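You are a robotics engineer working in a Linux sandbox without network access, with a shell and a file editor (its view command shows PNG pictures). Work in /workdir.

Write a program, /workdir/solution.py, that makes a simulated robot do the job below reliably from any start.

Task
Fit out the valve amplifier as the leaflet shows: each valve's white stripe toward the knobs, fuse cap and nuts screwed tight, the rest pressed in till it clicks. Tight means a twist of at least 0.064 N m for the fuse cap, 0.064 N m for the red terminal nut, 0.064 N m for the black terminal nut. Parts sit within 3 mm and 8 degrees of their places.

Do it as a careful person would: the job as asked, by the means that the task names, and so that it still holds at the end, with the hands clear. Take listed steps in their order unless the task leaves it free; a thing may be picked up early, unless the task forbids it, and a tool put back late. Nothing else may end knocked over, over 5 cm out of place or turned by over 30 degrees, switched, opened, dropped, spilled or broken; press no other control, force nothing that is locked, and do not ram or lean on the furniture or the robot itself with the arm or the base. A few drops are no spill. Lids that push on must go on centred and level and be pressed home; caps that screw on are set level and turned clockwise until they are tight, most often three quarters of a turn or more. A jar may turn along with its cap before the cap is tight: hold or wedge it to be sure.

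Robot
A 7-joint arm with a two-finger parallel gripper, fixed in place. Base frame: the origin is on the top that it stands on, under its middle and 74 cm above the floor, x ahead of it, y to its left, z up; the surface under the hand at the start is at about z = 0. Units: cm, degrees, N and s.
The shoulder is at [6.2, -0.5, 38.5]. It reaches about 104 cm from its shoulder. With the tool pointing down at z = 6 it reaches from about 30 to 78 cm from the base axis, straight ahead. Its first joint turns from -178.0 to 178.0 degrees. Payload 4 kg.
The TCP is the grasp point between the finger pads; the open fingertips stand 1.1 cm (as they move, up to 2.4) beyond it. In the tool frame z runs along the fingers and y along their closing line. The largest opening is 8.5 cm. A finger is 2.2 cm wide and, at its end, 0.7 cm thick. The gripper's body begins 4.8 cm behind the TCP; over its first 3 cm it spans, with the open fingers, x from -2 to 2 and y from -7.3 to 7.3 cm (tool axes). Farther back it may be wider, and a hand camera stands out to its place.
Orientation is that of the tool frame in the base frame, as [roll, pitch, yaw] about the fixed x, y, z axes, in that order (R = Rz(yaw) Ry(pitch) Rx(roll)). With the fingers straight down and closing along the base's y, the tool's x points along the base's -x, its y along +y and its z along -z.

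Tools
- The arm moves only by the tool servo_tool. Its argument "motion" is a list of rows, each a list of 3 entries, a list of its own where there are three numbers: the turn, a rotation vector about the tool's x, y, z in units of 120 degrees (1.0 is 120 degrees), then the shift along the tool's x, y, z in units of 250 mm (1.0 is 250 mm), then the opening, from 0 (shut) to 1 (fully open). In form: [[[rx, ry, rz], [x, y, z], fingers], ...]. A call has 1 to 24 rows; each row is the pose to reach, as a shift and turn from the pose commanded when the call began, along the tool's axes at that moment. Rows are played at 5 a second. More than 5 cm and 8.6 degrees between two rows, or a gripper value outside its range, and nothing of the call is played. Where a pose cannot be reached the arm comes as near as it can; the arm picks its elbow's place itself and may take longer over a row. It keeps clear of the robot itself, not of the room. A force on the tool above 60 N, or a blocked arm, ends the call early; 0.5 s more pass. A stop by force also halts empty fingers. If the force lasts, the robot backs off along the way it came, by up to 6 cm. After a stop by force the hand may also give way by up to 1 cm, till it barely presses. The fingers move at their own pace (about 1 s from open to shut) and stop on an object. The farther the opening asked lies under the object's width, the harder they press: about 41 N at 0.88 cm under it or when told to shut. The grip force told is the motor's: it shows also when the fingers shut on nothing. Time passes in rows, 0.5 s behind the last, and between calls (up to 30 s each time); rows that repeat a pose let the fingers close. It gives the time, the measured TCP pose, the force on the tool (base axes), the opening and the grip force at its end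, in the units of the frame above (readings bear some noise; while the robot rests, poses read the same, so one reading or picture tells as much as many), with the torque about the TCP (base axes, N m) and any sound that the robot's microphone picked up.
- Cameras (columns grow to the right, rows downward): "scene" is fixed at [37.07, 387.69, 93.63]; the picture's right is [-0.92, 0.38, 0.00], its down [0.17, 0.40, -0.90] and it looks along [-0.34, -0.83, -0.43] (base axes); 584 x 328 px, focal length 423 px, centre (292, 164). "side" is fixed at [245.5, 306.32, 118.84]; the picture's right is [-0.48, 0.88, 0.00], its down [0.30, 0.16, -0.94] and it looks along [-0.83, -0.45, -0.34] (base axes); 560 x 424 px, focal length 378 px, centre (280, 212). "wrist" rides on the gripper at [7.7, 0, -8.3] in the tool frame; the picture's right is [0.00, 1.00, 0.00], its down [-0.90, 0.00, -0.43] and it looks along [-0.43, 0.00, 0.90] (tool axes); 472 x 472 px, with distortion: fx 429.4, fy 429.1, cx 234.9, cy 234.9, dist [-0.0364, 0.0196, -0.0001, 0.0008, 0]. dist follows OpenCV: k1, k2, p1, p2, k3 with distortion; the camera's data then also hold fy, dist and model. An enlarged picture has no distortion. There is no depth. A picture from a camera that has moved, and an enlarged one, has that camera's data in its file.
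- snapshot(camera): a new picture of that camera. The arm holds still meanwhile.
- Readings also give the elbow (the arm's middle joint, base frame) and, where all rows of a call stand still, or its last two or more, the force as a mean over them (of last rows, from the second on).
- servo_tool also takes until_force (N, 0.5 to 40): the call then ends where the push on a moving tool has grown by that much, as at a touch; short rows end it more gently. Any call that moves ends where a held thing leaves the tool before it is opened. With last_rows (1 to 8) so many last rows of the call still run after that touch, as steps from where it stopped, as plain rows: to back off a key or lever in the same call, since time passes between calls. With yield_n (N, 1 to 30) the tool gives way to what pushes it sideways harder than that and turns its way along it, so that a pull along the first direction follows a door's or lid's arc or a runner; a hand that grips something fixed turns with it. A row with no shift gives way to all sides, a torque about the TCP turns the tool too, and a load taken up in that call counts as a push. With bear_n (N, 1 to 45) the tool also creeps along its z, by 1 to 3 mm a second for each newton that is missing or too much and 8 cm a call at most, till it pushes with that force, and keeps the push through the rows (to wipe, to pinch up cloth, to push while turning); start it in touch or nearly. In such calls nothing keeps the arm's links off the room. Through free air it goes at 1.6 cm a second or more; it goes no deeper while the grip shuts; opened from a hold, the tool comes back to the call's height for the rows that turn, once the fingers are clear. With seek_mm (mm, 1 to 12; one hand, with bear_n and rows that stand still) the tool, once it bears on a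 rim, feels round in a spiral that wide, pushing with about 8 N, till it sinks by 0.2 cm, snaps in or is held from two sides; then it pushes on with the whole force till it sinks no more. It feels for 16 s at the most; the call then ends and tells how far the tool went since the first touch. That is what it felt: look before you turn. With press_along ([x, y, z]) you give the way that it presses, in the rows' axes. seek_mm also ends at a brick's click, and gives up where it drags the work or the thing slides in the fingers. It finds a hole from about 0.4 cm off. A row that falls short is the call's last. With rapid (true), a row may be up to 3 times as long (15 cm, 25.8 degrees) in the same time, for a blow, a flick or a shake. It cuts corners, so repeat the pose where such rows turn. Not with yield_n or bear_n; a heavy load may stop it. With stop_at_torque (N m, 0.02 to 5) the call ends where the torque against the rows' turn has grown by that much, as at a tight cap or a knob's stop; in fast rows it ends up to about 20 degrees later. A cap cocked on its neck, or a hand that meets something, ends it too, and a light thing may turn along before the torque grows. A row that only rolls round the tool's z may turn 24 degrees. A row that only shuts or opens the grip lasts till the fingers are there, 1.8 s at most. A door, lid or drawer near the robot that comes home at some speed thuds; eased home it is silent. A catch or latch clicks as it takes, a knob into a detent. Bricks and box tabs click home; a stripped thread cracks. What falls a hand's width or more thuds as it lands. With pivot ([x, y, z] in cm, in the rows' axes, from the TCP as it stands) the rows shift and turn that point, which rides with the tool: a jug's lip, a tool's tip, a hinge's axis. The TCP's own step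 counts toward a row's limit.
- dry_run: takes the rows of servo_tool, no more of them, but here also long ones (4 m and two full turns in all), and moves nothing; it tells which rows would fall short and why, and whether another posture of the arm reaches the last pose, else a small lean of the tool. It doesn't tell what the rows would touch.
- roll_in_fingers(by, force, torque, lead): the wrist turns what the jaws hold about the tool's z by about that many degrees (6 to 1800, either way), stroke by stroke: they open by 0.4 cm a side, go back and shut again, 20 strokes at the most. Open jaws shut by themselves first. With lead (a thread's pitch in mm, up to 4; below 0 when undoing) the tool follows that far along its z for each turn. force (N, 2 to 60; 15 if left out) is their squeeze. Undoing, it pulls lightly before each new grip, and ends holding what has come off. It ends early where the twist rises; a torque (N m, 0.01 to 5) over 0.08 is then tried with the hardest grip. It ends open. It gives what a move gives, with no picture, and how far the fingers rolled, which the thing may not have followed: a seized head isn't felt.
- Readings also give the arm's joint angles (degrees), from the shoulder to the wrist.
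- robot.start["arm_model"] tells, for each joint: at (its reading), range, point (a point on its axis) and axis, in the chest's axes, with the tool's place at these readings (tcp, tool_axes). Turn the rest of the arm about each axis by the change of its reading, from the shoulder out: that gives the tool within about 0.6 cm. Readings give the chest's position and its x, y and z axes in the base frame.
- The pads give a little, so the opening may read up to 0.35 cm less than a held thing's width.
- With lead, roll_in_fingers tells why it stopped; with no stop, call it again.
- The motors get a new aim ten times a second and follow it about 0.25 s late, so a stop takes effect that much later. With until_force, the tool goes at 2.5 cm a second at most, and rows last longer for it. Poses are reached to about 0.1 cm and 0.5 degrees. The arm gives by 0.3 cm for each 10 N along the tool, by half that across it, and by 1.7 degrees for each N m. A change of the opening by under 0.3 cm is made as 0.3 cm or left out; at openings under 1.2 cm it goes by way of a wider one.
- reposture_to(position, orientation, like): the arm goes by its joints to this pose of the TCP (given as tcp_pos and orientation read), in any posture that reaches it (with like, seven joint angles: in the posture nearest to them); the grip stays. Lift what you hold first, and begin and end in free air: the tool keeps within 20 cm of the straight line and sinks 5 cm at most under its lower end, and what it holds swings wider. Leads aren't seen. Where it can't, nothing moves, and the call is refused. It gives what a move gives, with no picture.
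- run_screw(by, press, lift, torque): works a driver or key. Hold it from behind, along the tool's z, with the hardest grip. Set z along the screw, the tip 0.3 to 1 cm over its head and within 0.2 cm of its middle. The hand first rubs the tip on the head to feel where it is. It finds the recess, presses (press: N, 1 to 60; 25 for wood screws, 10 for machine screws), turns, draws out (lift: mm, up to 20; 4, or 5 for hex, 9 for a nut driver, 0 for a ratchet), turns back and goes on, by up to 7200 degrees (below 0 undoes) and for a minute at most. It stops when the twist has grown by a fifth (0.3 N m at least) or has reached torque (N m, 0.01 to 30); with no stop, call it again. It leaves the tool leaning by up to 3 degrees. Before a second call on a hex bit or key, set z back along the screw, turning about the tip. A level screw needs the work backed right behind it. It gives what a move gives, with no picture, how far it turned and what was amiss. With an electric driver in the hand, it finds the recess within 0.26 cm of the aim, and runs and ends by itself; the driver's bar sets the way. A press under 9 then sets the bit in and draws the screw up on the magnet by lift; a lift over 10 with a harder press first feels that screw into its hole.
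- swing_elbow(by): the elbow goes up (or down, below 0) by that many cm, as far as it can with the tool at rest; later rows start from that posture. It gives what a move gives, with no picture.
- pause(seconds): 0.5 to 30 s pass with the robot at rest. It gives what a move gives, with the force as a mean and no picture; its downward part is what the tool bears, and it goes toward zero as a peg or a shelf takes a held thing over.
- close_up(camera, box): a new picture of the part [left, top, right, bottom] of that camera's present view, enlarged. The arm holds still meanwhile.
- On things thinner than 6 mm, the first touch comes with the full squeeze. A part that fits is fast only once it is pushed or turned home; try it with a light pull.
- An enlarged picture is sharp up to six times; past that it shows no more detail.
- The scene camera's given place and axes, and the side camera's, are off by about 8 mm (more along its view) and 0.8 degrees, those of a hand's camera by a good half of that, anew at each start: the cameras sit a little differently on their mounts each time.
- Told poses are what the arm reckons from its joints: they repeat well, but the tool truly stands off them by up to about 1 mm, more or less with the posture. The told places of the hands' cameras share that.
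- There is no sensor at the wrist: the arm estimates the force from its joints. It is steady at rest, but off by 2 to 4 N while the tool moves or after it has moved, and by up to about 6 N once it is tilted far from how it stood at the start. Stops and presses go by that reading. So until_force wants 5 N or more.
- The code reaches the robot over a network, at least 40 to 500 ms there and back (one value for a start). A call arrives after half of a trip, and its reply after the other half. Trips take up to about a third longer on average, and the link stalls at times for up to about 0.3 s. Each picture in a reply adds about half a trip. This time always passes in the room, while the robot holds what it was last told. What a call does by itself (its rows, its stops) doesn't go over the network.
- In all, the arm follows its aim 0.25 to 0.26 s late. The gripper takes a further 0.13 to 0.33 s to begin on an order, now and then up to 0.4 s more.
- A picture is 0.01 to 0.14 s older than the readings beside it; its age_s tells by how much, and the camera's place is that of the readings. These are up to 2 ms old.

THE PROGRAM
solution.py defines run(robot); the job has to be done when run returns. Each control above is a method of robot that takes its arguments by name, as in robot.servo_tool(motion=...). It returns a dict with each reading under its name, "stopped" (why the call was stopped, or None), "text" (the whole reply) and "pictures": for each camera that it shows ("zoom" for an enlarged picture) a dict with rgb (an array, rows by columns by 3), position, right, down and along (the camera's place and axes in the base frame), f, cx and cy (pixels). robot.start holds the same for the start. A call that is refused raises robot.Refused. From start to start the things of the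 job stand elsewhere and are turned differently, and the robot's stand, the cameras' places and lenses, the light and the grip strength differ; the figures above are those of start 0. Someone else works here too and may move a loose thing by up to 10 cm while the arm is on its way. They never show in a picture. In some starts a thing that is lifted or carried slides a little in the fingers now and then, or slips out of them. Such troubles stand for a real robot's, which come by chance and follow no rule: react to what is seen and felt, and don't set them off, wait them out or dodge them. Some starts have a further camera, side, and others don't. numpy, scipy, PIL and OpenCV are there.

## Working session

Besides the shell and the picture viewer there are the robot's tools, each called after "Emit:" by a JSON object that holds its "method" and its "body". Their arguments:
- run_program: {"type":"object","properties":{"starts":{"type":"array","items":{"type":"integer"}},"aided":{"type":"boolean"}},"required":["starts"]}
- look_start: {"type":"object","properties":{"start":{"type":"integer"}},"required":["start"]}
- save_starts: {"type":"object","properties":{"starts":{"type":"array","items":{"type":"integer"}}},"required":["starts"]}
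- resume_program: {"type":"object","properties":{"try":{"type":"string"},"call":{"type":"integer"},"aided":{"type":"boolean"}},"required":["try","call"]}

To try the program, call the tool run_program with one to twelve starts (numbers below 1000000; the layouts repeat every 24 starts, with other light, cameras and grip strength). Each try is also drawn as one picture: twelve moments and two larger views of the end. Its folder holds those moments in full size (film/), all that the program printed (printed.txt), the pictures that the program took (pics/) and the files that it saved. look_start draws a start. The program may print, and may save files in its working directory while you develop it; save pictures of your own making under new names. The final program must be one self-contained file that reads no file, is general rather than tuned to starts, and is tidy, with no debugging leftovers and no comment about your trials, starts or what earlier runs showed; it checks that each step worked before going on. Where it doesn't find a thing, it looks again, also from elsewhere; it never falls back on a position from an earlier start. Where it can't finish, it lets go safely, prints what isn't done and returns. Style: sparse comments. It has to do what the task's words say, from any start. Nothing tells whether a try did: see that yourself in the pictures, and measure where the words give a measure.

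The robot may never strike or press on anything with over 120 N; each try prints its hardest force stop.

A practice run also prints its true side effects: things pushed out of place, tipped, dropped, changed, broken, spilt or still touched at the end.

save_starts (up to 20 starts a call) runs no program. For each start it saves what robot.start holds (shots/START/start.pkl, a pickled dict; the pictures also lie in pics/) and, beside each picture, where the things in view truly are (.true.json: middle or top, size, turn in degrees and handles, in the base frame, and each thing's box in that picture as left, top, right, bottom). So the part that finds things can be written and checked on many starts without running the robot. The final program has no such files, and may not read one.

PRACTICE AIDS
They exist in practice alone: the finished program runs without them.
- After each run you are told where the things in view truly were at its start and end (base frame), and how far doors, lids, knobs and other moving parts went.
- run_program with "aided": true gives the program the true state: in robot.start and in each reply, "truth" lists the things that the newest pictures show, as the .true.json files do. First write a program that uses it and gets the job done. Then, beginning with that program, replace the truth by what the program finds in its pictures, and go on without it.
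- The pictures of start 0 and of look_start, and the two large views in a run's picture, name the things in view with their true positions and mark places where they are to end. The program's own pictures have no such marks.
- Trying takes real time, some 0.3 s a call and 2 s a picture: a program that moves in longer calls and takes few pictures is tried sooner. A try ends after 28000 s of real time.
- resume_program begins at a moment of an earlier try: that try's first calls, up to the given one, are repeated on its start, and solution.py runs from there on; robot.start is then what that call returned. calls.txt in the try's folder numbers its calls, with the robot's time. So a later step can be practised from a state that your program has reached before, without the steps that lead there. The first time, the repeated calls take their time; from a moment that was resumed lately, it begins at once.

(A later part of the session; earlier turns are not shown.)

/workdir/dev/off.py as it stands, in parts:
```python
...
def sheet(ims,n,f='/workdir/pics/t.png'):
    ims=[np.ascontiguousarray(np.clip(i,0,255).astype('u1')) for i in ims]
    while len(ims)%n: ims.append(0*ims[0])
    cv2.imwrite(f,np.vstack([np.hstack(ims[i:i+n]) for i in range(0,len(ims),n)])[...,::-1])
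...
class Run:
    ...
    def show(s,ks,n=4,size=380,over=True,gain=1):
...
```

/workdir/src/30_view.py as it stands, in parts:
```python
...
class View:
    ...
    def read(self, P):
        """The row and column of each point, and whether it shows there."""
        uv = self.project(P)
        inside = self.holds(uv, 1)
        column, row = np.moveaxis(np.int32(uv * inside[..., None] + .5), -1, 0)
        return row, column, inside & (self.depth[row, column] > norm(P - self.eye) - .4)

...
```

Emit:
{"method": "run_program", "body": {"starts": [0,1,2,4,6,7], "aided": true}}

```text
start 0: the program ran to its end; ended at 1918 s after 857 calls; force stops 0; side effects: none; picture: runs/023_start0/film.png
truly, at the start (base frame, cm): fuse middle [47.1, 5.5, 1.6], turned -135.0 degrees; transformer cover middle [15.4, -35.3, 2.9], turned -49.0 degrees; small valve middle [62.5, 18.8, 1.4], turned -2.0 degrees; small valve middle [73.5, 5.9, 1.4], turned -126.0 degrees; valve shield middle [19.7, 8.4, 2.1], turned 17.0 degrees; valve shield middle [35.9, 18.4, 2.1], turned 38.0 degrees; medium valve middle [49.9, -6.9, 1.8], turned -84.0 degrees; large valve middle [65.5, 12.7, 5.9], turned 139.0 degrees; large valve middle [51.8, 19.7, 2.0], turned -84.0 degrees; valve holder middle [54.5, 7.8, 0.8], turned -135.0 degrees; leaflet middle [47.6, -27.8, 13.3], turned -135.0 degrees; thumb wheel middle [68.9, 13.8, 0.4], turned -135.0 degrees; amplifier chassis middle [28.3, -8.5, 5.3], turned -135.0 degrees; tailpiece middle [70.9, 19.9, 0.6], turned -135.0 degrees
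truly, at the end (base frame, cm): transformer cover middle [23.7, -21.5, 8.5], turned -135.0 degrees; transformer cover middle [41.5, -4.0, 8.5], turned -135.0 degrees; red terminal nut middle [17.0, -9.8, 7.1], turned -103.0 degrees; black terminal nut middle [13.6, -13.2, 7.5], turned -166.0 degrees; large knob middle [7.6, -40.3, 0.9], turned 163.0 degrees; small valve middle [73.5, 5.9, 1.4], turned -126.0 degrees; valve shield middle [19.7, 8.4, 2.1], turned 17.0 degrees; valve shield middle [35.9, 18.4, 2.1], turned 38.0 degrees; large valve middle [65.5, 12.7, 5.9], turned 139.0 degrees; large valve middle [51.8, 19.7, 2.0], turned -84.0 degrees; amplifier chassis middle [28.2, -8.3, 5.3], turned -135.0 degrees; leaflet middle [47.9, -27.8, 13.3], turned -135.0 degrees
Stopped: no black terminal nut is in sight.
Not done: black terminal nut, lamp lens, large knob, small knob, small valve, small valve, valve shield, valve shield, medium valve, large valve, large valve

start 1: the program ran to its end; ended at 785 s after 435 calls; force stops 0; side effects: none; picture: runs/023_start1/film.png
truly, at the start (base frame, cm): transformer cover middle [53.0, -15.5, 2.9], turned -14.0 degrees; transformer cover middle [43.2, -19.8, 2.9], turned -57.0 degrees; capacitor middle [45.4, -0.3, 1.8], turned -89.0 degrees; small valve middle [35.9, 60.5, 1.4], turned 78.0 degrees; valve shield middle [55.3, 50.8, 2.1], turned -116.0 degrees; valve shield middle [1.6, 29.9, 2.1], turned 121.0 degrees; medium valve middle [26.9, 57.0, 2.0], turned -87.0 degrees; large valve middle [21.1, 48.4, 2.0], turned -132.0 degrees; large valve middle [29.5, 48.1, 2.0], turned -1.0 degrees; leaflet middle [58.4, 19.0, 13.3], turned -90.0 degrees; amplifier chassis middle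 [31.0, 19.0, 5.3], turned -90.0 degrees
truly, at the end (base frame, cm): transformer cover middle [37.2, 6.5, 8.5], turned 90.0 degrees; transformer cover middle [37.2, 31.5, 8.5], turned -90.0 degrees; capacitor middle [7.3, 45.3, 1.8], turned 30.0 degrees; red terminal nut middle [23.3, -8.9, 0.9], turned 118.0 degrees; lamp lens middle [24.5, 39.5, 0.8], turned -165.0 degrees; small knob middle [15.1, 4.1, 0.9], turned 168.0 degrees; small valve middle [35.9, 60.5, 1.4], turned 78.0 degrees; valve shield middle [55.3, 50.8, 2.1], turned -116.0 degrees; valve shield middle [1.6, 29.9, 2.1], turned 121.0 degrees; medium valve middle [26.9, 57.0, 2.0], turned -87.0 degrees; large valve middle [21.1, 48.4, 2.0], turned -132.0 degrees; large valve middle [29.5, 48.1, 2.0], turned -1.0 degrees; valve holder middle [38.0, 49.0, 0.8], turned -90.0 degrees; amplifier chassis middle [31.0, 19.0, 5.3], turned -90.0 degrees
Not done: capacitor, capacitor, fuse, fuse cap, red terminal nut, black terminal nut, lamp lens, large knob, small knob, small valve, small valve, valve shield, valve shield, medium valve, large valve, large valve

start 2: the program ran to its end; ended at 774 s after 458 calls; force stops 0; side effects: none; picture: runs/023_start2/film.png
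truly, at the start (base frame, cm): transformer cover middle [29.1, -50.4, 2.9], turned -35.0 degrees; lamp lens middle [43.4, 20.8, 0.8], turned 35.0 degrees; small valve middle [32.2, 31.2, 1.4], turned -112.0 degrees; valve shield middle [72.0, -9.1, 2.1], turned -82.0 degrees; valve shield middle [31.2, 16.2, 2.1], turned -145.0 degrees; medium valve middle [50.3, 15.9, 1.8], turned 106.0 degrees; large valve middle [70.8, 6.8, 2.1], turned -162.0 degrees; large valve middle [55.7, -3.1, 6.3], turned -135.0 degrees; orange knob middle [59.0, 23.6, 0.8], turned -135.0 degrees; black knob middle [61.2, 33.6, 0.8], turned -135.0 degrees; black knob middle [63.1, 27.7, 0.8], turned -135.0 degrees; switch tip middle [63.2, 19.4, 0.9], turned -135.0 degrees; orange knob middle [67.2, 31.8, 0.8], turned -135.0 degrees; cap nut middle [67.3, 23.5, 0.8], turned -135.0 degrees
truly, at the end (base frame, cm): transformer cover middle [45.0, -7.6, 8.5], turned -135.0 degrees; transformer cover middle [27.4, -25.3, 8.5], turned -135.0 degrees; red terminal nut middle [22.4, -45.7, 0.9], turned -67.0 degrees; black terminal nut middle [9.4, -24.7, 0.9], turned -175.0 degrees; large knob middle [8.6, -40.2, 0.9], turned -118.0 degrees; valve shield middle [72.0, -9.1, 2.1], turned -82.0 degrees; valve shield middle [31.2, 16.2, 2.1], turned -145.0 degrees; medium valve middle [50.3, 15.9, 1.8], turned 106.0 degrees; large valve middle [70.8, 6.8, 2.1], turned -162.0 degrees; large valve middle [55.7, -3.1, 6.3], turned -135.0 degrees; amplifier chassis middle [31.8, -12.0, 5.3], turned -135.0 degrees; leaflet middle [51.3, -31.9, 13.3], turned -134.0 degrees; valve holder middle [58.0, 4.2, 0.8], turned -135.0 degrees
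Stopped: no fuse cap is in sight.
Not done: fuse cap, red terminal nut, black terminal nut, lamp lens, large knob, small knob, small valve, small valve, valve shield, valve shield, medium valve, large valve, large valve

start 4: the program ran to its end; ended at 888 s after 330 calls; force stops 0; side effects: none; picture: runs/023_start4/film.png
truly, at the start (base frame, cm): fuse middle [34.4, 37.2, 1.6], turned -90.0 degrees; transformer cover middle [52.7, -12.8, 2.9], turned -3.0 degrees; transformer cover middle [41.5, -10.2, 2.9], turned -31.0 degrees; black terminal nut middle [44.4, 0.6, 0.9], turned -60.0 degrees; small valve middle [53.0, 40.4, 1.4], turned 28.0 degrees; valve shield middle [24.8, 38.4, 2.1], turned -180.0 degrees; valve shield middle [16.2, 14.5, 2.1], turned -86.0 degrees; medium valve middle [8.6, 38.4, 1.8], turned 2.0 degrees; large valve middle [29.3, 50.0, 2.0], turned -177.0 degrees; large valve middle [52.3, 59.2, 2.0], turned -119.0 degrees; leaflet middle [58.4, 14.0, 13.3], turned -90.0 degrees; amplifier chassis middle [31.0, 14.0, 5.3], turned -90.0 degrees
truly, at the end (base frame, cm): transformer cover middle [37.2, 1.5, 8.5], turned -90.0 degrees; transformer cover middle [37.2, 26.5, 8.5], turned -90.0 degrees; capacitor middle [44.9, -16.2, 1.8], turned -90.0 degrees; valve shield middle [24.8, 38.4, 2.1], turned -180.0 degrees; valve shield middle [16.2, 14.5, 2.1], turned -86.0 degrees; medium valve middle [8.6, 38.4, 1.8], turned 2.0 degrees; large valve middle [29.3, 50.0, 2.0], turned -177.0 degrees; large valve middle [52.3, 59.2, 2.0], turned -119.0 degrees; leaflet middle [58.5, 14.0, 13.3], turned -90.0 degrees; amplifier chassis middle [31.0, 14.0, 5.3], turned -90.0 degrees
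Not done: capacitor, fuse, fuse cap, red terminal nut, black terminal nut, lamp lens, large knob, small knob, small valve, small valve, valve shield, valve shield, medium valve, large valve, large valve

start 6: the program ran to its end; ended at 569 s after 228 calls; force stops 0; side effects: none; picture: runs/023_start6/film.png
truly, at the start (base frame, cm): fuse middle [50.6, 2.0, 1.6], turned -135.0 degrees; transformer cover middle [25.2, -48.2, 2.9], turned -126.0 degrees; lamp lens middle [66.1, -1.9, 0.8], turned -171.0 degrees; small valve middle [52.4, -9.5, 1.4], turned 117.0 degrees; small valve middle [70.5, -11.7, 1.4], turned -122.0 degrees; valve shield middle [47.6, 15.9, 2.1], turned -68.0 degrees; valve shield middle [41.3, 29.9, 2.1], turned 73.0 degrees; medium valve middle [75.9, 6.5, 1.8], turned 166.0 degrees; large valve middle [66.2, 13.0, 2.0], turned -141.0 degrees; large valve middle [32.9, 16.5, 2.0], turned 40.0 degrees; leaflet middle [51.2, -31.4, 13.3], turned -135.0 degrees; valve holder middle [58.0, 4.2, 0.8], turned -135.0 degrees; amplifier chassis middle [31.8, -12.0, 5.3], turned -135.0 degrees; thumb wheel middle [72.5, 10.2, 0.4], turned -135.0 degrees; thumb wheel middle [68.3, 14.5, 0.4], turned -135.0 degrees
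truly, at the end (base frame, cm): transformer cover middle [45.0, -7.6, 8.5], turned -135.0 degrees; capacitor middle [53.1, 28.9, 1.8], turned -120.0 degrees; small valve middle [70.5, -11.7, 1.4], turned -122.0 degrees; valve shield middle [47.6, 15.9, 2.1], turned -68.0 degrees; valve shield middle [41.3, 29.9, 2.1], turned 73.0 degrees; medium valve middle [75.9, 6.5, 1.8], turned 166.0 degrees; large valve middle [66.2, 13.0, 2.0], turned -141.0 degrees; large valve middle [32.9, 16.5, 2.0], turned 40.0 degrees; orange knob middle [59.0, 23.6, 0.8], turned -135.0 degrees; tailpiece middle [74.4, 16.4, 0.6], turned -135.0 degrees; valve holder middle [58.0, 4.2, 0.8], turned -135.0 degrees; guitar body middle [90.4, 45.2, 3.4], turned -135.0 degrees
Not done: capacitor, capacitor, fuse, fuse cap, red terminal nut, black terminal nut, lamp lens, large knob, small knob, small valve, small valve, valve shield, valve shield, medium valve, large valve, large valve

start 7: the program ran to its end; ended at 2730 s after 1275 calls; force stops 3, the hardest at 65 N; side effects: none; picture: runs/023_start7/film.png
truly, at the start (base frame, cm): fuse middle [49.7, 2.3, 1.6], turned -134.0 degrees; transformer cover middle [12.4, -45.6, 2.9], turned -33.0 degrees; small valve middle [50.9, -11.1, 1.4], turned 144.0 degrees; small valve middle [74.4, -11.3, 1.4], turned -153.0 degrees; valve shield middle [48.9, 22.9, 2.1], turned 52.0 degrees; valve shield middle [25.8, 13.7, 2.1], turned -163.0 degrees; medium valve middle [66.3, 12.9, 1.8], turned -150.0 degrees; large valve middle [64.3, -4.2, 2.0], turned 138.0 degrees; valve holder middle [57.0, 4.8, 0.8], turned -134.0 degrees; switch tip middle [63.2, 19.4, 0.9], turned -135.0 degrees; orange knob middle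 [59.0, 23.6, 0.8], turned -135.0 degrees; thumb wheel middle [68.3, 14.5, 0.4], turned -135.0 degrees; thumb wheel middle [72.5, 10.2, 0.4], turned -135.0 degrees; cap nut middle [67.3, 23.5, 0.8], turned -135.0 degrees; black knob middle [63.1, 27.7, 0.8], turned -135.0 degrees; tailpiece middle [74.4, 16.4, 0.6], turned -135.0 degrees
truly, at the end (base frame, cm): transformer cover middle [45.0, -7.5, 8.5], turned -135.0 degrees; transformer cover middle [27.4, -25.2, 8.5], turned -136.0 degrees; fuse cap middle [36.9, 2.7, 8.3], turned -82.0 degrees; lamp lens middle [33.5, -0.7, 6.8], turned 150.0 degrees; large knob middle [29.3, -4.9, 6.7], turned 31.0 degrees; small valve middle [40.9, -2.4, 10.1], turned -135.0 degrees; valve shield middle [40.9, -2.4, 10.5], turned -90.0 degrees; valve shield middle [25.8, 13.7, 2.1], turned -163.0 degrees; medium valve middle [66.3, 12.9, 1.8], turned -150.0 degrees; large valve middle [38.3, 28.0, 2.0], turned 172.0 degrees; large valve middle [64.3, -4.2, 2.0], turned 138.0 degrees; amplifier chassis middle [31.8, -12.0, 5.3], turned -135.0 degrees; valve holder middle [57.0, 4.8, 0.8], turned -134.0 degrees; leaflet middle [51.4, -31.6, 13.3], turned -135.0 degrees; switch tip middle [63.2, 19.4, 0.9], turned -135.0 degrees; orange knob middle [59.0, 23.6, 0.8], turned -135.0 degrees
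 File "solution.py", line 1884, in advance
    if _tm.time()-_S['t0']>globals().get('LIMIT',2100): raise _Late()
                                                        ^^^^^^^^^^^^^
<run_path>._Late
```

```bash
cd /workdir; cat > dev/lg.sh <<'E'
#!/bin/bash
# usage: dev/lg.sh run start [grep-pattern] ; compact log
f=$(ls -d /workdir/runs/$1_start$2)/log.txt
grep -E "${3:-TROUBLE|FITTED|NONE|Error|END|REFUSED|thud|replan}" $f | sed -e 's/the force on the tool changed by as much as was asked.*/touch/; s/  */ /g; s/transformer //; s/terminal //' | cut -c1-${4:-150}
E
chmod +x dev/lg.sh; for s in 1 2 4 6; do echo == $s; dev/lg.sh 023 $s; done
```

```text
== 1
[76 c46 p22] REFUSED reposture_to it found no way there; nothing moved
[76 c46 p22] REFUSED reposture_to it found no way there; nothing moved
[76 c46 p22] REFUSED reposture_to it found no way there; nothing moved
[76 c46 p22] REFUSED reposture_to it found no way there; nothing moved
[78 c48 p23] REFUSED reposture_to it found no way there; nothing moved
[78 c48 p23] REFUSED reposture_to it found no way there; nothing moved
[78 c48 p23] REFUSED reposture_to it found no way there; nothing moved
[79 c48 p23] REFUSED reposture_to it found no way there; nothing moved
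[79 c48 p23] REFUSED reposture_to it found no way there; nothing moved
[79 c48 p23] REFUSED reposture_to it found no way there; nothing moved
[79 c48 p23] REFUSED reposture_to it found no way there; nothing moved
[79 c48 p23] REFUSED reposture_to it found no way there; nothing moved
[79 c48 p23] REFUSED reposture_to it found no way there; nothing moved
[79 c48 p23] REFUSED reposture_to it found no way there; nothing moved
[80 c48 p23] REFUSED reposture_to it found no way there; nothing moved
[80 c48 p23] REFUSED reposture_to it found no way there; nothing moved
[80 c49 p23] REFUSED reposture_to it found no way there; nothing moved
[81 c49 p23] REFUSED reposture_to it found no way there; nothing moved
[81 c49 p23] REFUSED reposture_to it found no way there; nothing moved
[81 c49 p23] REFUSED reposture_to it found no way there; nothing moved
[193 c73 p28] REFUSED reposture_to it found no way there; nothing moved
[212 c88 p31] FITTED cover True dz -0.47 err [-0.02 -0.03 0. ] tilt 0.0 0 yaw -90.1 -90.0
[256 c119 p37] FITTED cover True dz -0.46 err [-0.05 -0.03 0. ] tilt 0.0 0 yaw -90.1 90.0
[319 c158 p44] TROUBLE the capacitor has moved
[326 c162 p45] REFUSED reposture_to it found no way there; nothing moved
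[328 c163 p45] REFUSED reposture_to it found no way there; nothing moved
[330 c164 p45] REFUSED reposture_to it found no way there; nothing moved
[331 c165 p45] REFUSED reposture_to it found no way there; nothing moved
[331 c166 p45] REFUSED reposture_to it found no way there; nothing moved
[331 c166 p45] REFUSED reposture_to it found no way there; nothing moved
[331 c166 p45] REFUSED reposture_to it found no way there; nothing moved
[332 c166 p45] REFUSED reposture_to it found no way there; nothing moved
[332 c166 p45] REFUSED reposture_to it found no way there; nothing moved
[332 c166 p45] REFUSED reposture_to it found no way there; nothing moved
[332 c166 p45] REFUSED reposture_to it found no way there; nothing moved
[332 c166 p45] REFUSED reposture_to it found no way there; nothing moved
[332 c166 p45] REFUSED reposture_to it found no way there; nothing moved
[332 c166 p45] REFUSED reposture_to it found no way there; nothing moved
[332 c166 p45] REFUSED reposture_to it found no way there; nothing moved
[333 c166 p45] REFUSED reposture_to it found no way there; nothing moved
[333 c166 p45] REFUSED reposture_to it found no way there; nothing moved
[343 c172 p47] TROUBLE the capacitor has moved
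[350 c176 p48] REFUSED reposture_to it found no way there; nothing moved
[352 c177 p48] REFUSED reposture_to it found no way there; nothing moved
[353 c178 p48] REFUSED reposture_to it found no way there; nothing moved
[354 c179 p48] REFUSED reposture_to it found no way there; nothing moved
[354 c180 p48] REFUSED reposture_to it found no way there; nothing moved
[355 c180 p48] REFUSED reposture_to it found no way there; nothing moved
[355 c180 p48] REFUSED reposture_to it found no way there; nothing moved
[355 c180 p48] REFUSED reposture_to it found no way there; nothing moved
[355 c180 p48] REFUSED reposture_to it found no way there; nothing moved
[355 c180 p48] REFUSED reposture_to it found no way there; nothing moved
[355 c180 p48] REFUSED reposture_to it found no way there; nothing moved
[355 c180 p48] REFUSED reposture_to it found no way there; nothing moved
[356 c180 p48] REFUSED reposture_to it found no way there; nothing moved
[356 c180 p48] REFUSED reposture_to it found no way there; nothing moved
[356 c180 p48] REFUSED reposture_to it found no way there; nothing moved
[356 c180 p48] REFUSED reposture_to it found no way there; nothing moved
[356 c180 p48] REFUSED reposture_to it found no way there; nothing moved
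[366 c187 p50] TROUBLE the capacitor has moved
[372 c191 p51] REFUSED reposture_to it found no way there; nothing moved
[374 c192 p51] REFUSED reposture_to it found no way there; nothing moved
[376 c193 p51] REFUSED reposture_to it found no way there; nothing moved
[377 c194 p51] REFUSED reposture_to it found no way there; nothing moved
[377 c195 p51] REFUSED reposture_to it found no way there; nothing moved
[377 c195 p51] REFUSED reposture_to it found no way there; nothing moved
[377 c195 p51] REFUSED reposture_to it found no way there; nothing moved
[378 c195 p51] REFUSED reposture_to it found no way there; nothing moved
[378 c195 p51] REFUSED reposture_to it found no way there; nothing moved
[378 c195 p51] REFUSED reposture_to it found no way there; nothing moved
[378 c195 p51] REFUSED reposture_to it found no way there; nothing moved
[378 c195 p51] REFUSED reposture_to it found no way there; nothing moved
[378 c195 p51] REFUSED reposture_to it found no way there; nothing moved
[378 c195 p51] REFUSED reposture_to it found no way there; nothing moved
[378 c195 p51] REFUSED reposture_to it found no way there; nothing moved
[379 c195 p51] REFUSED reposture_to it found no way there; nothing moved
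[379 c195 p51] REFUSED reposture_to it found no way there; nothing moved
[390 c202 p53] TROUBLE the capacitor has moved
[396 c206 p54] REFUSED reposture_to it found no way there; nothing moved
[398 c207 p54] REFUSED reposture_to it found no way there; nothing moved
[399 c208 p54] REFUSED reposture_to it found no way there; nothing moved
[400 c209 p54] REFUSED reposture_to it found no way there; nothing moved
[401 c210 p54] REFUSED reposture_to it found no way there; nothing moved
[401 c210 p54] REFUSED reposture_to it found no way there; nothing moved
[401 c210 p54] REFUSED reposture_to it found no way there; nothing moved
[401 c210 p54] REFUSED reposture_to it found no way there; nothing moved
[401 c210 p54] REFUSED reposture_to it found no way there; nothing moved
[401 c210 p54] REFUSED reposture_to it found no way there; nothing moved
[401 c210 p54] REFUSED reposture_to it found no way there; nothing moved
[402 c210 p54] REFUSED reposture_to it found no way there; nothing moved
[402 c210 p54] REFUSED reposture_to it found no way there; nothing moved
[402 c210 p54] REFUSED reposture_to it found no way there; nothing moved
[402 c210 p54] REFUSED reposture_to it found no way there; nothing moved
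[402 c210 p54] REFUSED reposture_to it found no way there; nothing moved
[402 c210 p54] REFUSED reposture_to it found no way there; nothing moved
[413 c217 p56] TROUBLE the capacitor has moved
[419 c221 p57] REFUSED reposture_to it found no way there; nothing moved
[421 c222 p57] REFUSED reposture_to it found no way there; nothing moved
[422 c223 p57] REFUSED reposture_to it found no way there; nothing moved
[423 c224 p57] REFUSED reposture_to it found no way there; nothing moved
[424 c225 p57] REFUSED reposture_to it found no way there; nothing moved
[424 c225 p57] REFUSED reposture_to it found no way there; nothing moved
[424 c225 p57] REFUSED reposture_to it found no way there; nothing moved
[424 c225 p57] REFUSED reposture_to it found no way there; nothing moved
[424 c225 p57] REFUSED reposture_to it found no way there; nothing moved
[425 c225 p57] REFUSED reposture_to it found no way there; nothing moved
[425 c225 p57] REFUSED reposture_to it found no way there; nothing moved
[425 c225 p57] REFUSED reposture_to it found no way there; nothing moved
[425 c225 p57] REFUSED reposture_to it found no way there; nothing moved
[425 c225 p57] REFUSED reposture_to it found no way there; nothing moved
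[425 c225 p57] REFUSED reposture_to it found no way there; nothing moved
[425 c225 p57] REFUSED reposture_to it found no way there; nothing moved
[425 c225 p57] REFUSED reposture_to it found no way there; nothing moved
[436 c232 p59] TROUBLE the capacitor has moved
[442 c236 p60] REFUSED reposture_to it found no way there; nothing moved
[444 c237 p60] REFUSED reposture_to it found no way there; nothing moved
[445 c238 p60] REFUSED reposture_to it found no way there; nothing moved
[446 c239 p60] REFUSED reposture_to it found no way there; nothing moved
[446 c240 p60] REFUSED reposture_to it found no way there; nothing moved
[447 c240 p60] REFUSED reposture_to it found no way there; nothing moved
[447 c240 p60] REFUSED reposture_to it found no way there; nothing moved
[447 c240 p60] REFUSED reposture_to it found no way there; nothing moved
[447 c240 p60] REFUSED reposture_to it found no way there; nothing moved
[447 c240 p60] REFUSED reposture_to it found no way there; nothing moved
[447 c240 p60] REFUSED reposture_to it found no way there; nothing moved
[447 c240 p60] REFUSED reposture_to it found no way there; nothing moved
[447 c240 p60] REFUSED reposture_to it found no way there; nothing moved
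[448 c240 p60] REFUSED reposture_to it found no way there; nothing moved
[448 c240 p60] REFUSED reposture_to it found no way there; nothing moved
[448 c240 p60] REFUSED reposture_to it found no way there; nothing moved
[448 c240 p60] REFUSED reposture_to it found no way there; nothing moved
[448 c240 p60] REFUSED reposture_to it found no way there; nothing moved
[449 c241 p60] REFUSED reposture_to it found no way there; nothing moved
[449 c242 p60] REFUSED reposture_to it found no way there; nothing moved
[456 c246 p61] TROUBLE the capacitor has moved
[463 c250 p62] REFUSED reposture_to it found no way there; nothing moved
[465 c251 p62] REFUSED reposture_to it found no way there; nothing moved
[466 c252 p62] REFUSED reposture_to it found no way there; nothing moved
[467 c253 p62] REFUSED reposture_to it found no way there; nothing moved
[467 c254 p62] REFUSED reposture_to it found no way there; nothing moved
[467 c254 p62] REFUSED reposture_to it found no way there; nothing moved
[468 c254 p62] REFUSED reposture_to it found no way there; nothing moved
[468 c254 p62] REFUSED reposture_to it found no way there; nothing moved
[468 c254 p62] REFUSED reposture_to it found no way there; nothing moved
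[468 c254 p62] REFUSED reposture_to it found no way there; nothing moved
[468 c254 p62] REFUSED reposture_to it found no way there; nothing moved
[468 c254 p62] REFUSED reposture_to it found no way there; nothing moved
[468 c254 p62] REFUSED reposture_to it found no way there; nothing moved
[468 c254 p62] REFUSED reposture_to it found no way there; nothing moved
[469 c254 p62] REFUSED reposture_to it found no way there; nothing moved
[469 c254 p62] REFUSED reposture_to it found no way there; nothing moved
[469 c254 p62] REFUSED reposture_to it found no way there; nothing moved
[479 c260 p64] TROUBLE the capacitor has moved
[485 c264 p65] REFUSED reposture_to it found no way there; nothing moved
[487 c265 p65] REFUSED reposture_to it found no way there; nothing moved
[488 c266 p65] REFUSED reposture_to it found no way there; nothing moved
[489 c267 p65] REFUSED reposture_to it found no way there; nothing moved
[490 c268 p65] REFUSED reposture_to it found no way there; nothing moved
[490 c268 p65] REFUSED reposture_to it found no way there; nothing moved
[490 c268 p65] REFUSED reposture_to it found no way there; nothing moved
[490 c268 p65] REFUSED reposture_to it found no way there; nothing moved
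[490 c268 p65] REFUSED reposture_to it found no way there; nothing moved
[490 c268 p65] REFUSED reposture_to it found no way there; nothing moved
[490 c268 p65] REFUSED reposture_to it found no way there; nothing moved
[490 c268 p65] REFUSED reposture_to it found no way there; nothing moved
[491 c268 p65] REFUSED reposture_to it found no way there; nothing moved
[491 c268 p65] REFUSED reposture_to it found no way there; nothing moved
[491 c268 p65] REFUSED reposture_to it found no way there; nothing moved
[491 c268 p65] REFUSED reposture_to it found no way there; nothing moved
[491 c268 p65] REFUSED reposture_to it found no way there; nothing moved
[501 c274 p67] TROUBLE the capacitor has moved
[501 c275 p67] END
== 2
[197 c86 p32] FITTED cover True dz -0.68 err [ 0.13 0.07 -0.02] tilt 0.0 0 yaw -134.7 -135.0
[238 c117 p38] FITTED cover True dz -0.58 err [ 0.14 0. -0.02] tilt 0.0 0 yaw -134.7 -135.0
[278 c143 p42] replan 1.8
[314 c173 p46] REFUSED reposture_to it found no way there; nothing moved
[314 c173 p46] REFUSED reposture_to it found no way there; nothing moved
[329 c186 p49] FITTED capacitor True dz -0.08 err [ 0.15 0.03 -0.01] tilt 0.0 0 yaw -134.7 -22.0
[375 c224 p55] FITTED capacitor True dz -0.08 err [ 0.12 -0.06 -0.01] tilt 0.0 0 yaw -134.7 70.0
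[403 c252 p61] FITTED fuse True dz 0.0 err [ 0.05 0.08 -0.02] tilt 0.0 0 yaw -134.7 -134.0
[420 c262 p64] TROUBLE the fuse cap has moved
[427 c268 p66] EXAMINE fuse cap [ 42.46 -20.16 1.16] NONE
[438 c275 p69] EXAMINE fuse cap [ 9.43 -24.88 0.79] NONE
[452 c279 p70] REFUSED reposture_to it found no way there; nothing moved
[453 c280 p70] REFUSED reposture_to it found no way there; nothing moved
[454 c281 p70] REFUSED reposture_to it found no way there; nothing moved
[454 c281 p70] TROUBLE no place to look from
[458 c282 p70] REFUSED reposture_to it found no way there; nothing moved
[458 c282 p70] REFUSED reposture_to it found no way there; nothing moved
[459 c283 p70] REFUSED reposture_to it found no way there; nothing moved
[459 c284 p70] REFUSED reposture_to it found no way there; nothing moved
[462 c284 p70] REFUSED reposture_to it found no way there; nothing moved
[463 c285 p70] REFUSED reposture_to it found no way there; nothing moved
[463 c285 p70] REFUSED reposture_to it found no way there; nothing moved
[464 c286 p70] REFUSED reposture_to it found no way there; nothing moved
[467 c288 p70] REFUSED reposture_to it found no way there; nothing moved
[467 c288 p70] REFUSED reposture_to it found no way there; nothing moved
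[467 c288 p70] REFUSED reposture_to it found no way there; nothing moved
[468 c289 p70] REFUSED reposture_to it found no way there; nothing moved
[468 c289 p70] REFUSED reposture_to it found no way there; nothing moved
[468 c289 p70] REFUSED reposture_to it found no way there; nothing moved
[468 c289 p70] REFUSED reposture_to it found no way there; nothing moved
[468 c289 p70] REFUSED reposture_to it found no way there; nothing moved
[468 c289 p70] REFUSED reposture_to it found no way there; nothing moved
[469 c289 p70] REFUSED reposture_to it found no way there; nothing moved
[469 c289 p70] REFUSED reposture_to it found no way there; nothing moved
[469 c289 p70] REFUSED reposture_to it found no way there; nothing moved
[469 c290 p70] REFUSED reposture_to it found no way there; nothing moved
[469 c290 p70] REFUSED reposture_to it found no way there; nothing moved
[469 c290 p70] REFUSED reposture_to it found no way there; nothing moved
[470 c290 p70] REFUSED reposture_to it found no way there; nothing moved
[470 c290 p70] REFUSED reposture_to it found no way there; nothing moved
[470 c290 p70] REFUSED reposture_to it found no way there; nothing moved
[470 c290 p70] REFUSED reposture_to it found no way there; nothing moved
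[470 c290 p70] REFUSED reposture_to it found no way there; nothing moved
[470 c290 p70] REFUSED reposture_to it found no way there; nothing moved
[470 c290 p70] REFUSED reposture_to it found no way there; nothing moved
[470 c290 p70] REFUSED reposture_to it found no way there; nothing moved
[470 c290 p70] REFUSED reposture_to it found no way there; nothing moved
[471 c290 p70] REFUSED reposture_to it found no way there; nothing moved
[471 c290 p70] REFUSED reposture_to it found no way there; nothing moved
[471 c290 p70] REFUSED reposture_to it found no way there; nothing moved
[471 c290 p70] REFUSED reposture_to it found no way there; nothing moved
[471 c290 p70] REFUSED reposture_to it found no way there; nothing moved
[471 c290 p70] REFUSED reposture_to it found no way there; nothing moved
[471 c290 p70] REFUSED reposture_to it found no way there; nothing moved
[471 c290 p70] REFUSED reposture_to it found no way there; nothing moved
[471 c290 p70] REFUSED reposture_to it found no way there; nothing moved
[471 c290 p70] REFUSED reposture_to it found no way there; nothing moved
[471 c290 p70] TROUBLE no place to look from
[473 c291 p70] REFUSED reposture_to it found no way there; nothing moved
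[473 c291 p70] REFUSED reposture_to it found no way there; nothing moved
[473 c291 p70] REFUSED reposture_to it found no way there; nothing moved
[473 c291 p70] REFUSED reposture_to it found no way there; nothing moved
[474 c292 p70] REFUSED reposture_to it found no way there; nothing moved
[475 c293 p70] REFUSED reposture_to it found no way there; nothing moved
[475 c293 p70] REFUSED reposture_to it found no way there; nothing moved
[475 c293 p70] REFUSED reposture_to it found no way there; nothing moved
[475 c293 p70] REFUSED reposture_to it found no way there; nothing moved
[476 c294 p70] REFUSED reposture_to it found no way there; nothing moved
[481 c297 p70] REFUSED reposture_to it found no way there; nothing moved
[481 c297 p70] REFUSED reposture_to it found no way there; nothing moved
[482 c298 p70] REFUSED reposture_to it found no way there; nothing moved
[482 c298 p70] REFUSED reposture_to it found no way there; nothing moved
[482 c298 p70] REFUSED reposture_to it found no way there; nothing moved
[482 c298 p70] REFUSED reposture_to it found no way there; nothing moved
[489 c301 p70] REFUSED reposture_to it found no way there; nothing moved
[489 c301 p70] REFUSED reposture_to it found no way there; nothing moved
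[489 c301 p70] REFUSED reposture_to it found no way there; nothing moved
[491 c302 p70] REFUSED reposture_to it found no way there; nothing moved
[491 c302 p70] REFUSED reposture_to it found no way there; nothing moved
[491 c302 p70] REFUSED reposture_to it found no way there; nothing moved
[492 c302 p70] REFUSED reposture_to it found no way there; nothing moved
[492 c302 p70] REFUSED reposture_to it found no way there; nothing moved
[493 c303 p70] REFUSED reposture_to it found no way there; nothing moved
[493 c303 p70] REFUSED reposture_to it found no way there; nothing moved
[493 c303 p70] REFUSED reposture_to it found no way there; nothing moved
[493 c303 p70] REFUSED reposture_to it found no way there; nothing moved
[494 c304 p70] REFUSED reposture_to it found no way there; nothing moved
[494 c304 p70] REFUSED reposture_to it found no way there; nothing moved
[494 c304 p70] REFUSED reposture_to it found no way there; nothing moved
[494 c304 p70] REFUSED reposture_to it found no way there; nothing moved
[494 c304 p70] REFUSED reposture_to it found no way there; nothing moved
[494 c304 p70] REFUSED reposture_to it found no way there; nothing moved
[494 c304 p70] REFUSED reposture_to it found no way there; nothing moved
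[494 c304 p70] TROUBLE no place to look from
[495 c304 p70] REFUSED reposture_to it found no way there; nothing moved
[495 c304 p70] REFUSED reposture_to it found no way there; nothing moved
[495 c304 p70] REFUSED reposture_to it found no way there; nothing moved
[496 c304 p70] REFUSED reposture_to it found no way there; nothing moved
[496 c304 p70] REFUSED reposture_to it found no way there; nothing moved
[496 c304 p70] REFUSED reposture_to it found no way there; nothing moved
[496 c304 p70] REFUSED reposture_to it found no way there; nothing moved
[496 c304 p70] REFUSED reposture_to it found no way there; nothing moved
[496 c304 p70] REFUSED reposture_to it found no way there; nothing moved
[496 c304 p70] REFUSED reposture_to it found no way there; nothing moved
[497 c304 p70] REFUSED reposture_to it found no way there; nothing moved
[497 c304 p70] REFUSED reposture_to it found no way there; nothing moved
[498 c306 p71] REFUSED reposture_to it found no way there; nothing moved
[498 c306 p71] REFUSED reposture_to it found no way there; nothing moved
[499 c307 p71] REFUSED reposture_to it found no way there; nothing moved
[500 c308 p71] REFUSED reposture_to it found no way there; nothing moved
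[500 c308 p71] REFUSED reposture_to it found no way there; nothing moved
[500 c308 p71] REFUSED reposture_to it found no way there; nothing moved
[500 c308 p71] REFUSED reposture_to it found no way there; nothing moved
[500 c308 p71] REFUSED reposture_to it found no way there; nothing moved
[502 c309 p71] REFUSED reposture_to it found no way there; nothing moved
[503 c310 p71] REFUSED reposture_to it found no way there; nothing moved
[503 c310 p71] REFUSED reposture_to it found no way there; nothing moved
[504 c312 p72] EXAMINE fuse cap [-10.78 -0.4 0.85] NONE
[508 c312 p72] TROUBLE no free way there
[553 c353 p90] END
== 4
[209 c79 p29] REFUSED reposture_to it found no way there; nothing moved
[227 c93 p32] FITTED cover True dz -0.35 err [-0.01 -0.01 -0. ] tilt 0.0 0 yaw -90.1 -90.0
[274 c127 p38] FITTED cover True dz -0.63 err [-0.08 -0.01 -0. ] tilt 0.0 0 yaw -90.1 -90.0
[311 c149 p42] replan 1.9
[354 c186 p49] FITTED capacitor True dz -0.13 err [-0.04 -0.01 0. ] tilt 0.0 0 yaw -90.1 -104.0
[410 c224 p56] TROUBLE the capacitor has moved
[431 c237 p59] TROUBLE the capacitor has moved
[450 c250 p62] TROUBLE the capacitor has moved
[470 c263 p65] TROUBLE the capacitor has moved
[490 c276 p68] TROUBLE the capacitor has moved
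[509 c289 p71] TROUBLE the capacitor has moved
[529 c302 p74] TROUBLE the capacitor has moved
[548 c315 p77] TROUBLE the capacitor has moved
[568 c328 p80] TROUBLE the capacitor has moved
[568 c329 p80] END
== 6
[180 c81 p32] FITTED cover True dz -0.49 err [-0.03 -0.01 0. ] tilt 0.0 0 yaw -135.2 -135.0
[222 c110 p38] FITTED cover True dz -0.62 err [-0.16 -0.03 0. ] tilt 0.0 0 yaw -135.2 -135.0
[291 c147 p45] TROUBLE the capacitor has moved
[304 c157 p48] TROUBLE the capacitor has moved
[318 c167 p51] TROUBLE the capacitor has moved
[334 c177 p54] TROUBLE the capacitor has moved
[349 c187 p57] TROUBLE the capacitor has moved
[364 c197 p60] TROUBLE the capacitor has moved
[378 c207 p63] TROUBLE the capacitor has moved
[393 c217 p66] TROUBLE the capacitor has moved
[407 c227 p69] TROUBLE the capacitor has moved
[407 c228 p69] END
```

```bash
cd /workdir; cat > dev/lg.sh <<'E'
#!/bin/bash
# usage: dev/lg.sh run start [grep-pattern] [width] [max lines]; compact log, repeats collapsed
f=$(ls -d /workdir/runs/$1_start$2)/log.txt
grep -E "${3:-TROUBLE|FITTED|NONE|Error|END|thud|replan}" $f | sed -e 's/the force on the tool changed by as much as was asked.*/touch/; s/  */ /g; s/transformer //; s/terminal //' | uniq -f3 -c | sed 's/^ *1 //; s/^ *//' | cut -c1-${4:-130} | head -${5:-45}
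E
dev/lg.sh 023 0; echo; dev/lg.sh 023 7 "" 130 70 | tail -n +3
```

```text
[223 c89 p32] FITTED cover True dz -0.6 err [ 0.04 0.04 -0.03] tilt 0.0 0 yaw -135.0 -135.0
[267 c121 p38] FITTED cover True dz -0.77 err [ 0.07 0.05 -0.03] tilt 0.0 0 yaw -135.0 -135.0
2 [335 c161 p45] TROUBLE the capacitor has moved
[435 c237 p58] FITTED capacitor True dz -0.07 err [ 0.03 0.02 -0.02] tilt 0.0 0 yaw -135.0 135.0
[481 c262 p62] replan 0.33
[487 c266 p63] replan 0.01
[535 c309 p70] FITTED capacitor True dz 0.04 err [ 0.08 0.06 -0.02] tilt 0.0 0 yaw -135.0 -36.0
[565 c328 p74] replan 1.07
[586 c335 p76] TROUBLE the fuse doesn't go in
[589 c337 p77] replan 0.23
[636 c373 p84] FITTED fuse True dz 0.02 err [ 0.1 0.09 -0.03] tilt 0.0 0 yaw -135.0 -12.0
[912 c515 p90] FITTED fuse cap True dz -0.1 err [ 0.1 0.09 -0.03] tilt 0.0 0 yaw -135.0 -20.0
[933 c526 p92] TROUBLE no free way there
[1254 c664 p98] FITTED red nut False dz -0.04 err [ 0.05 0.01 -0.03] tilt 0.0 0 yaw -135.0 -103.0
[1304 c691 p102] replan None
[1304 c691 p102] TROUBLE the part slid in the fingers
[1305 c692 p103] replan 0.41
[1439 c751 p109] TROUBLE stopped in row 4: the arm was blocked (upper arm on something outside); the commanded pose is now the mea
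[1442 c753 p110] replan 1.23
[1459 c762 p112] EXAMINE black nut [ 13.64 -13.16 7.89] NONE
[1512 c801 p131] END

[379 c199 p52] FITTED capacitor True dz -0.16 err [ 0.02 0.09 -0.01] tilt 0.0 0 yaw -134.9 -141.0
[469 c266 p62] FITTED capacitor True dz -0.15 err [-0.02 0.03 -0.01] tilt 0.0 0 yaw -134.9 -45.0
[494 c289 p66] replan 0.06
[507 c299 p69] FITTED fuse True dz -0.29 err [-0.03 0.05 -0.01] tilt 0.0 0 yaw -134.9 -135.0
[722 c398 p75] FITTED fuse cap True dz -0.06 err [-0.03 0.05 -0.01] tilt 0.0 0 yaw -134.9 -82.0
[1087 c580 p81] FITTED red nut False dz 0.01 err [ 0.04 0.05 -0.01] tilt 0.0 0 yaw -134.9 91.0
[1435 c739 p87] FITTED black nut False dz -0.14 err [-0.05 0.05 -0.01] tilt 0.0 0 yaw -134.9 -14.0
[1476 c766 p93] FITTED lamp lens True dz -0.76 err [-0.02 0.05 -0.01] tilt 0.0 0 yaw -134.9 151.0
[1522 c796 p98] TROUBLE stopped in row 9: the force on the tool passed its limit at 60 N (the readings are from after the stop); t
2 [1524 c798 p99] replan None
[1569 c831 p105] FITTED large knob True dz -0.67 err [0.02 0.07 0.1 ] tilt 0.0 0 yaw -134.9 31.0
[1619 c861 p110] TROUBLE stopped in row 10: the force on the tool passed its limit at 65 N (the readings are from after the stop);
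2 [1621 c863 p111] replan None
[1671 c894 p116] TROUBLE stopped in row 9: the force on the tool passed its limit at 60 N (the readings are from after the stop); 
2 [1673 c896 p117] replan None
[1726 c930 p123] FITTED small knob True dz -0.54 err [-0.03 0.01 0.08] tilt 0.0 0 yaw -134.9 -29.0
[1765 c954 p127] replan 0.01
[1860 c1019 p138] replan None
[1860 c1019 p138] TROUBLE the part slid in the fingers
[1861 c1020 p139] replan 0.45
[1883 c1036 p142] EXAMINE small valve [ 20.59 -43.15 5.25] NONE
[1983 c1106 p155] FITTED small valve True dz -0.08 err [-0.06 0.07 0.04] tilt 0.0 0 yaw -134.9 -135.0
[2070 c1169 p166] FITTED small valve True dz -0.08 err [0.01 0.06 0.04] tilt 0.0 0 yaw -134.9 -135.0
[2117 c1198 p172] FITTED valve shield True dz 0.02 err [-0.06 0.07 -0.01] tilt 0.0 0 yaw -134.9 -90.0
[2117 c1198 p172] END
```

```bash
cd /workdir; export OMP_NUM_THREADS=1 OPENBLAS_NUM_THREADS=1; for s in 1 4 6 2; do dev/lg.sh 023 $s "refit.* 0.2 share|has moved" 130 99| grep -B1 -m1 moved; done; cat > /tmp/t1.py <<'E'
exec(open('/workdir/dev/off.py').read())
ims=[]
for r,ks in (('023_start1',[43]),('023_start4',[55]),('023_start6',[44]),('023_start2',[63,64,65,66,69])):
    R=Run(r); R.show(ks,len(ks),330); im=cv2.imread('/workdir/pics/t.png')[...,::-1]; ims+=np.hsplit(im,len(ks))
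    for k in ks: print(r,k,R.shots[k]['q'],R.shots[k]['tool'][:3,3],[t['centre'] for t in R.shots[k]['truth'] if t['name']=='fuse cap'])
sheet(ims,4)
E
python3 /tmp/t1.py
```

```text
[319 c158 p44] refit capacitor 0.2 share 0.93 err [ 0.14 -0.09 -0.12] tilt 90.0 90 yaw 120.3 30.0
[319 c158 p44] TROUBLE the capacitor has moved
[410 c224 p56] refit capacitor 0.2 share 0.88 err [ 0.12 -0.07 -0.11] tilt 90.0 90 yaw 177.7 -90.0
[410 c224 p56] TROUBLE the capacitor has moved
[291 c147 p45] refit capacitor 0.2 share 0.99 err [-0.09 -0.11 -0.18] tilt 90.0 90 yaw 150.0 -120.0
[291 c147 p45] TROUBLE the capacitor has moved
[420 c262 p64] refit fuse cap 0.2 share 0.07 [ 42.22 -20.02 1.16] 0.0
[420 c262 p64] TROUBLE the fuse cap has moved
023_start1 43 [95.5 66.  -1.3 69.3 13.5 73.1 16.9] [ 7.22 46.83  6.52] []
023_start4 55 [ -23.5   53.1   17.1  139.2 -139.7   46.6   -6.2] [ 43.38 -16.29   6.59] []
023_start6 44 [ 13.8  83.5  -0.9  34.9 -28.6  96.1 -38.4] [54.47 27.87  6.36] []
023_start2 63 [ -14.4   50.5   21.2  113.2  -42.5   24.3 -141.8] [ 42.48 -20.1    5.29] []
023_start2 64 [   7.4   44.3   22.2  106.4   13.1   40.9 -119.9] [ 44.18 -17.23  14.42] [[40.0, -25.7, 1.2]]
023_start2 65 [  7.8  61.1  16.5  79.1  16.1  67.  -34.5] [ 50.32 -15.3   11.23] [[40.0, -25.7, 1.2]]
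023_start2 66 [   2.7   37.4   26.4   84.     4.3   77.9 -129.8] [ 45.33 -18.43  29.24] [[40.0, -25.7, 1.2]]
023_start2 69 [ -49.    13.4    2.3  121.6   21.9   63.3 -141.1] [ 12.82 -24.92  29.28] []
```

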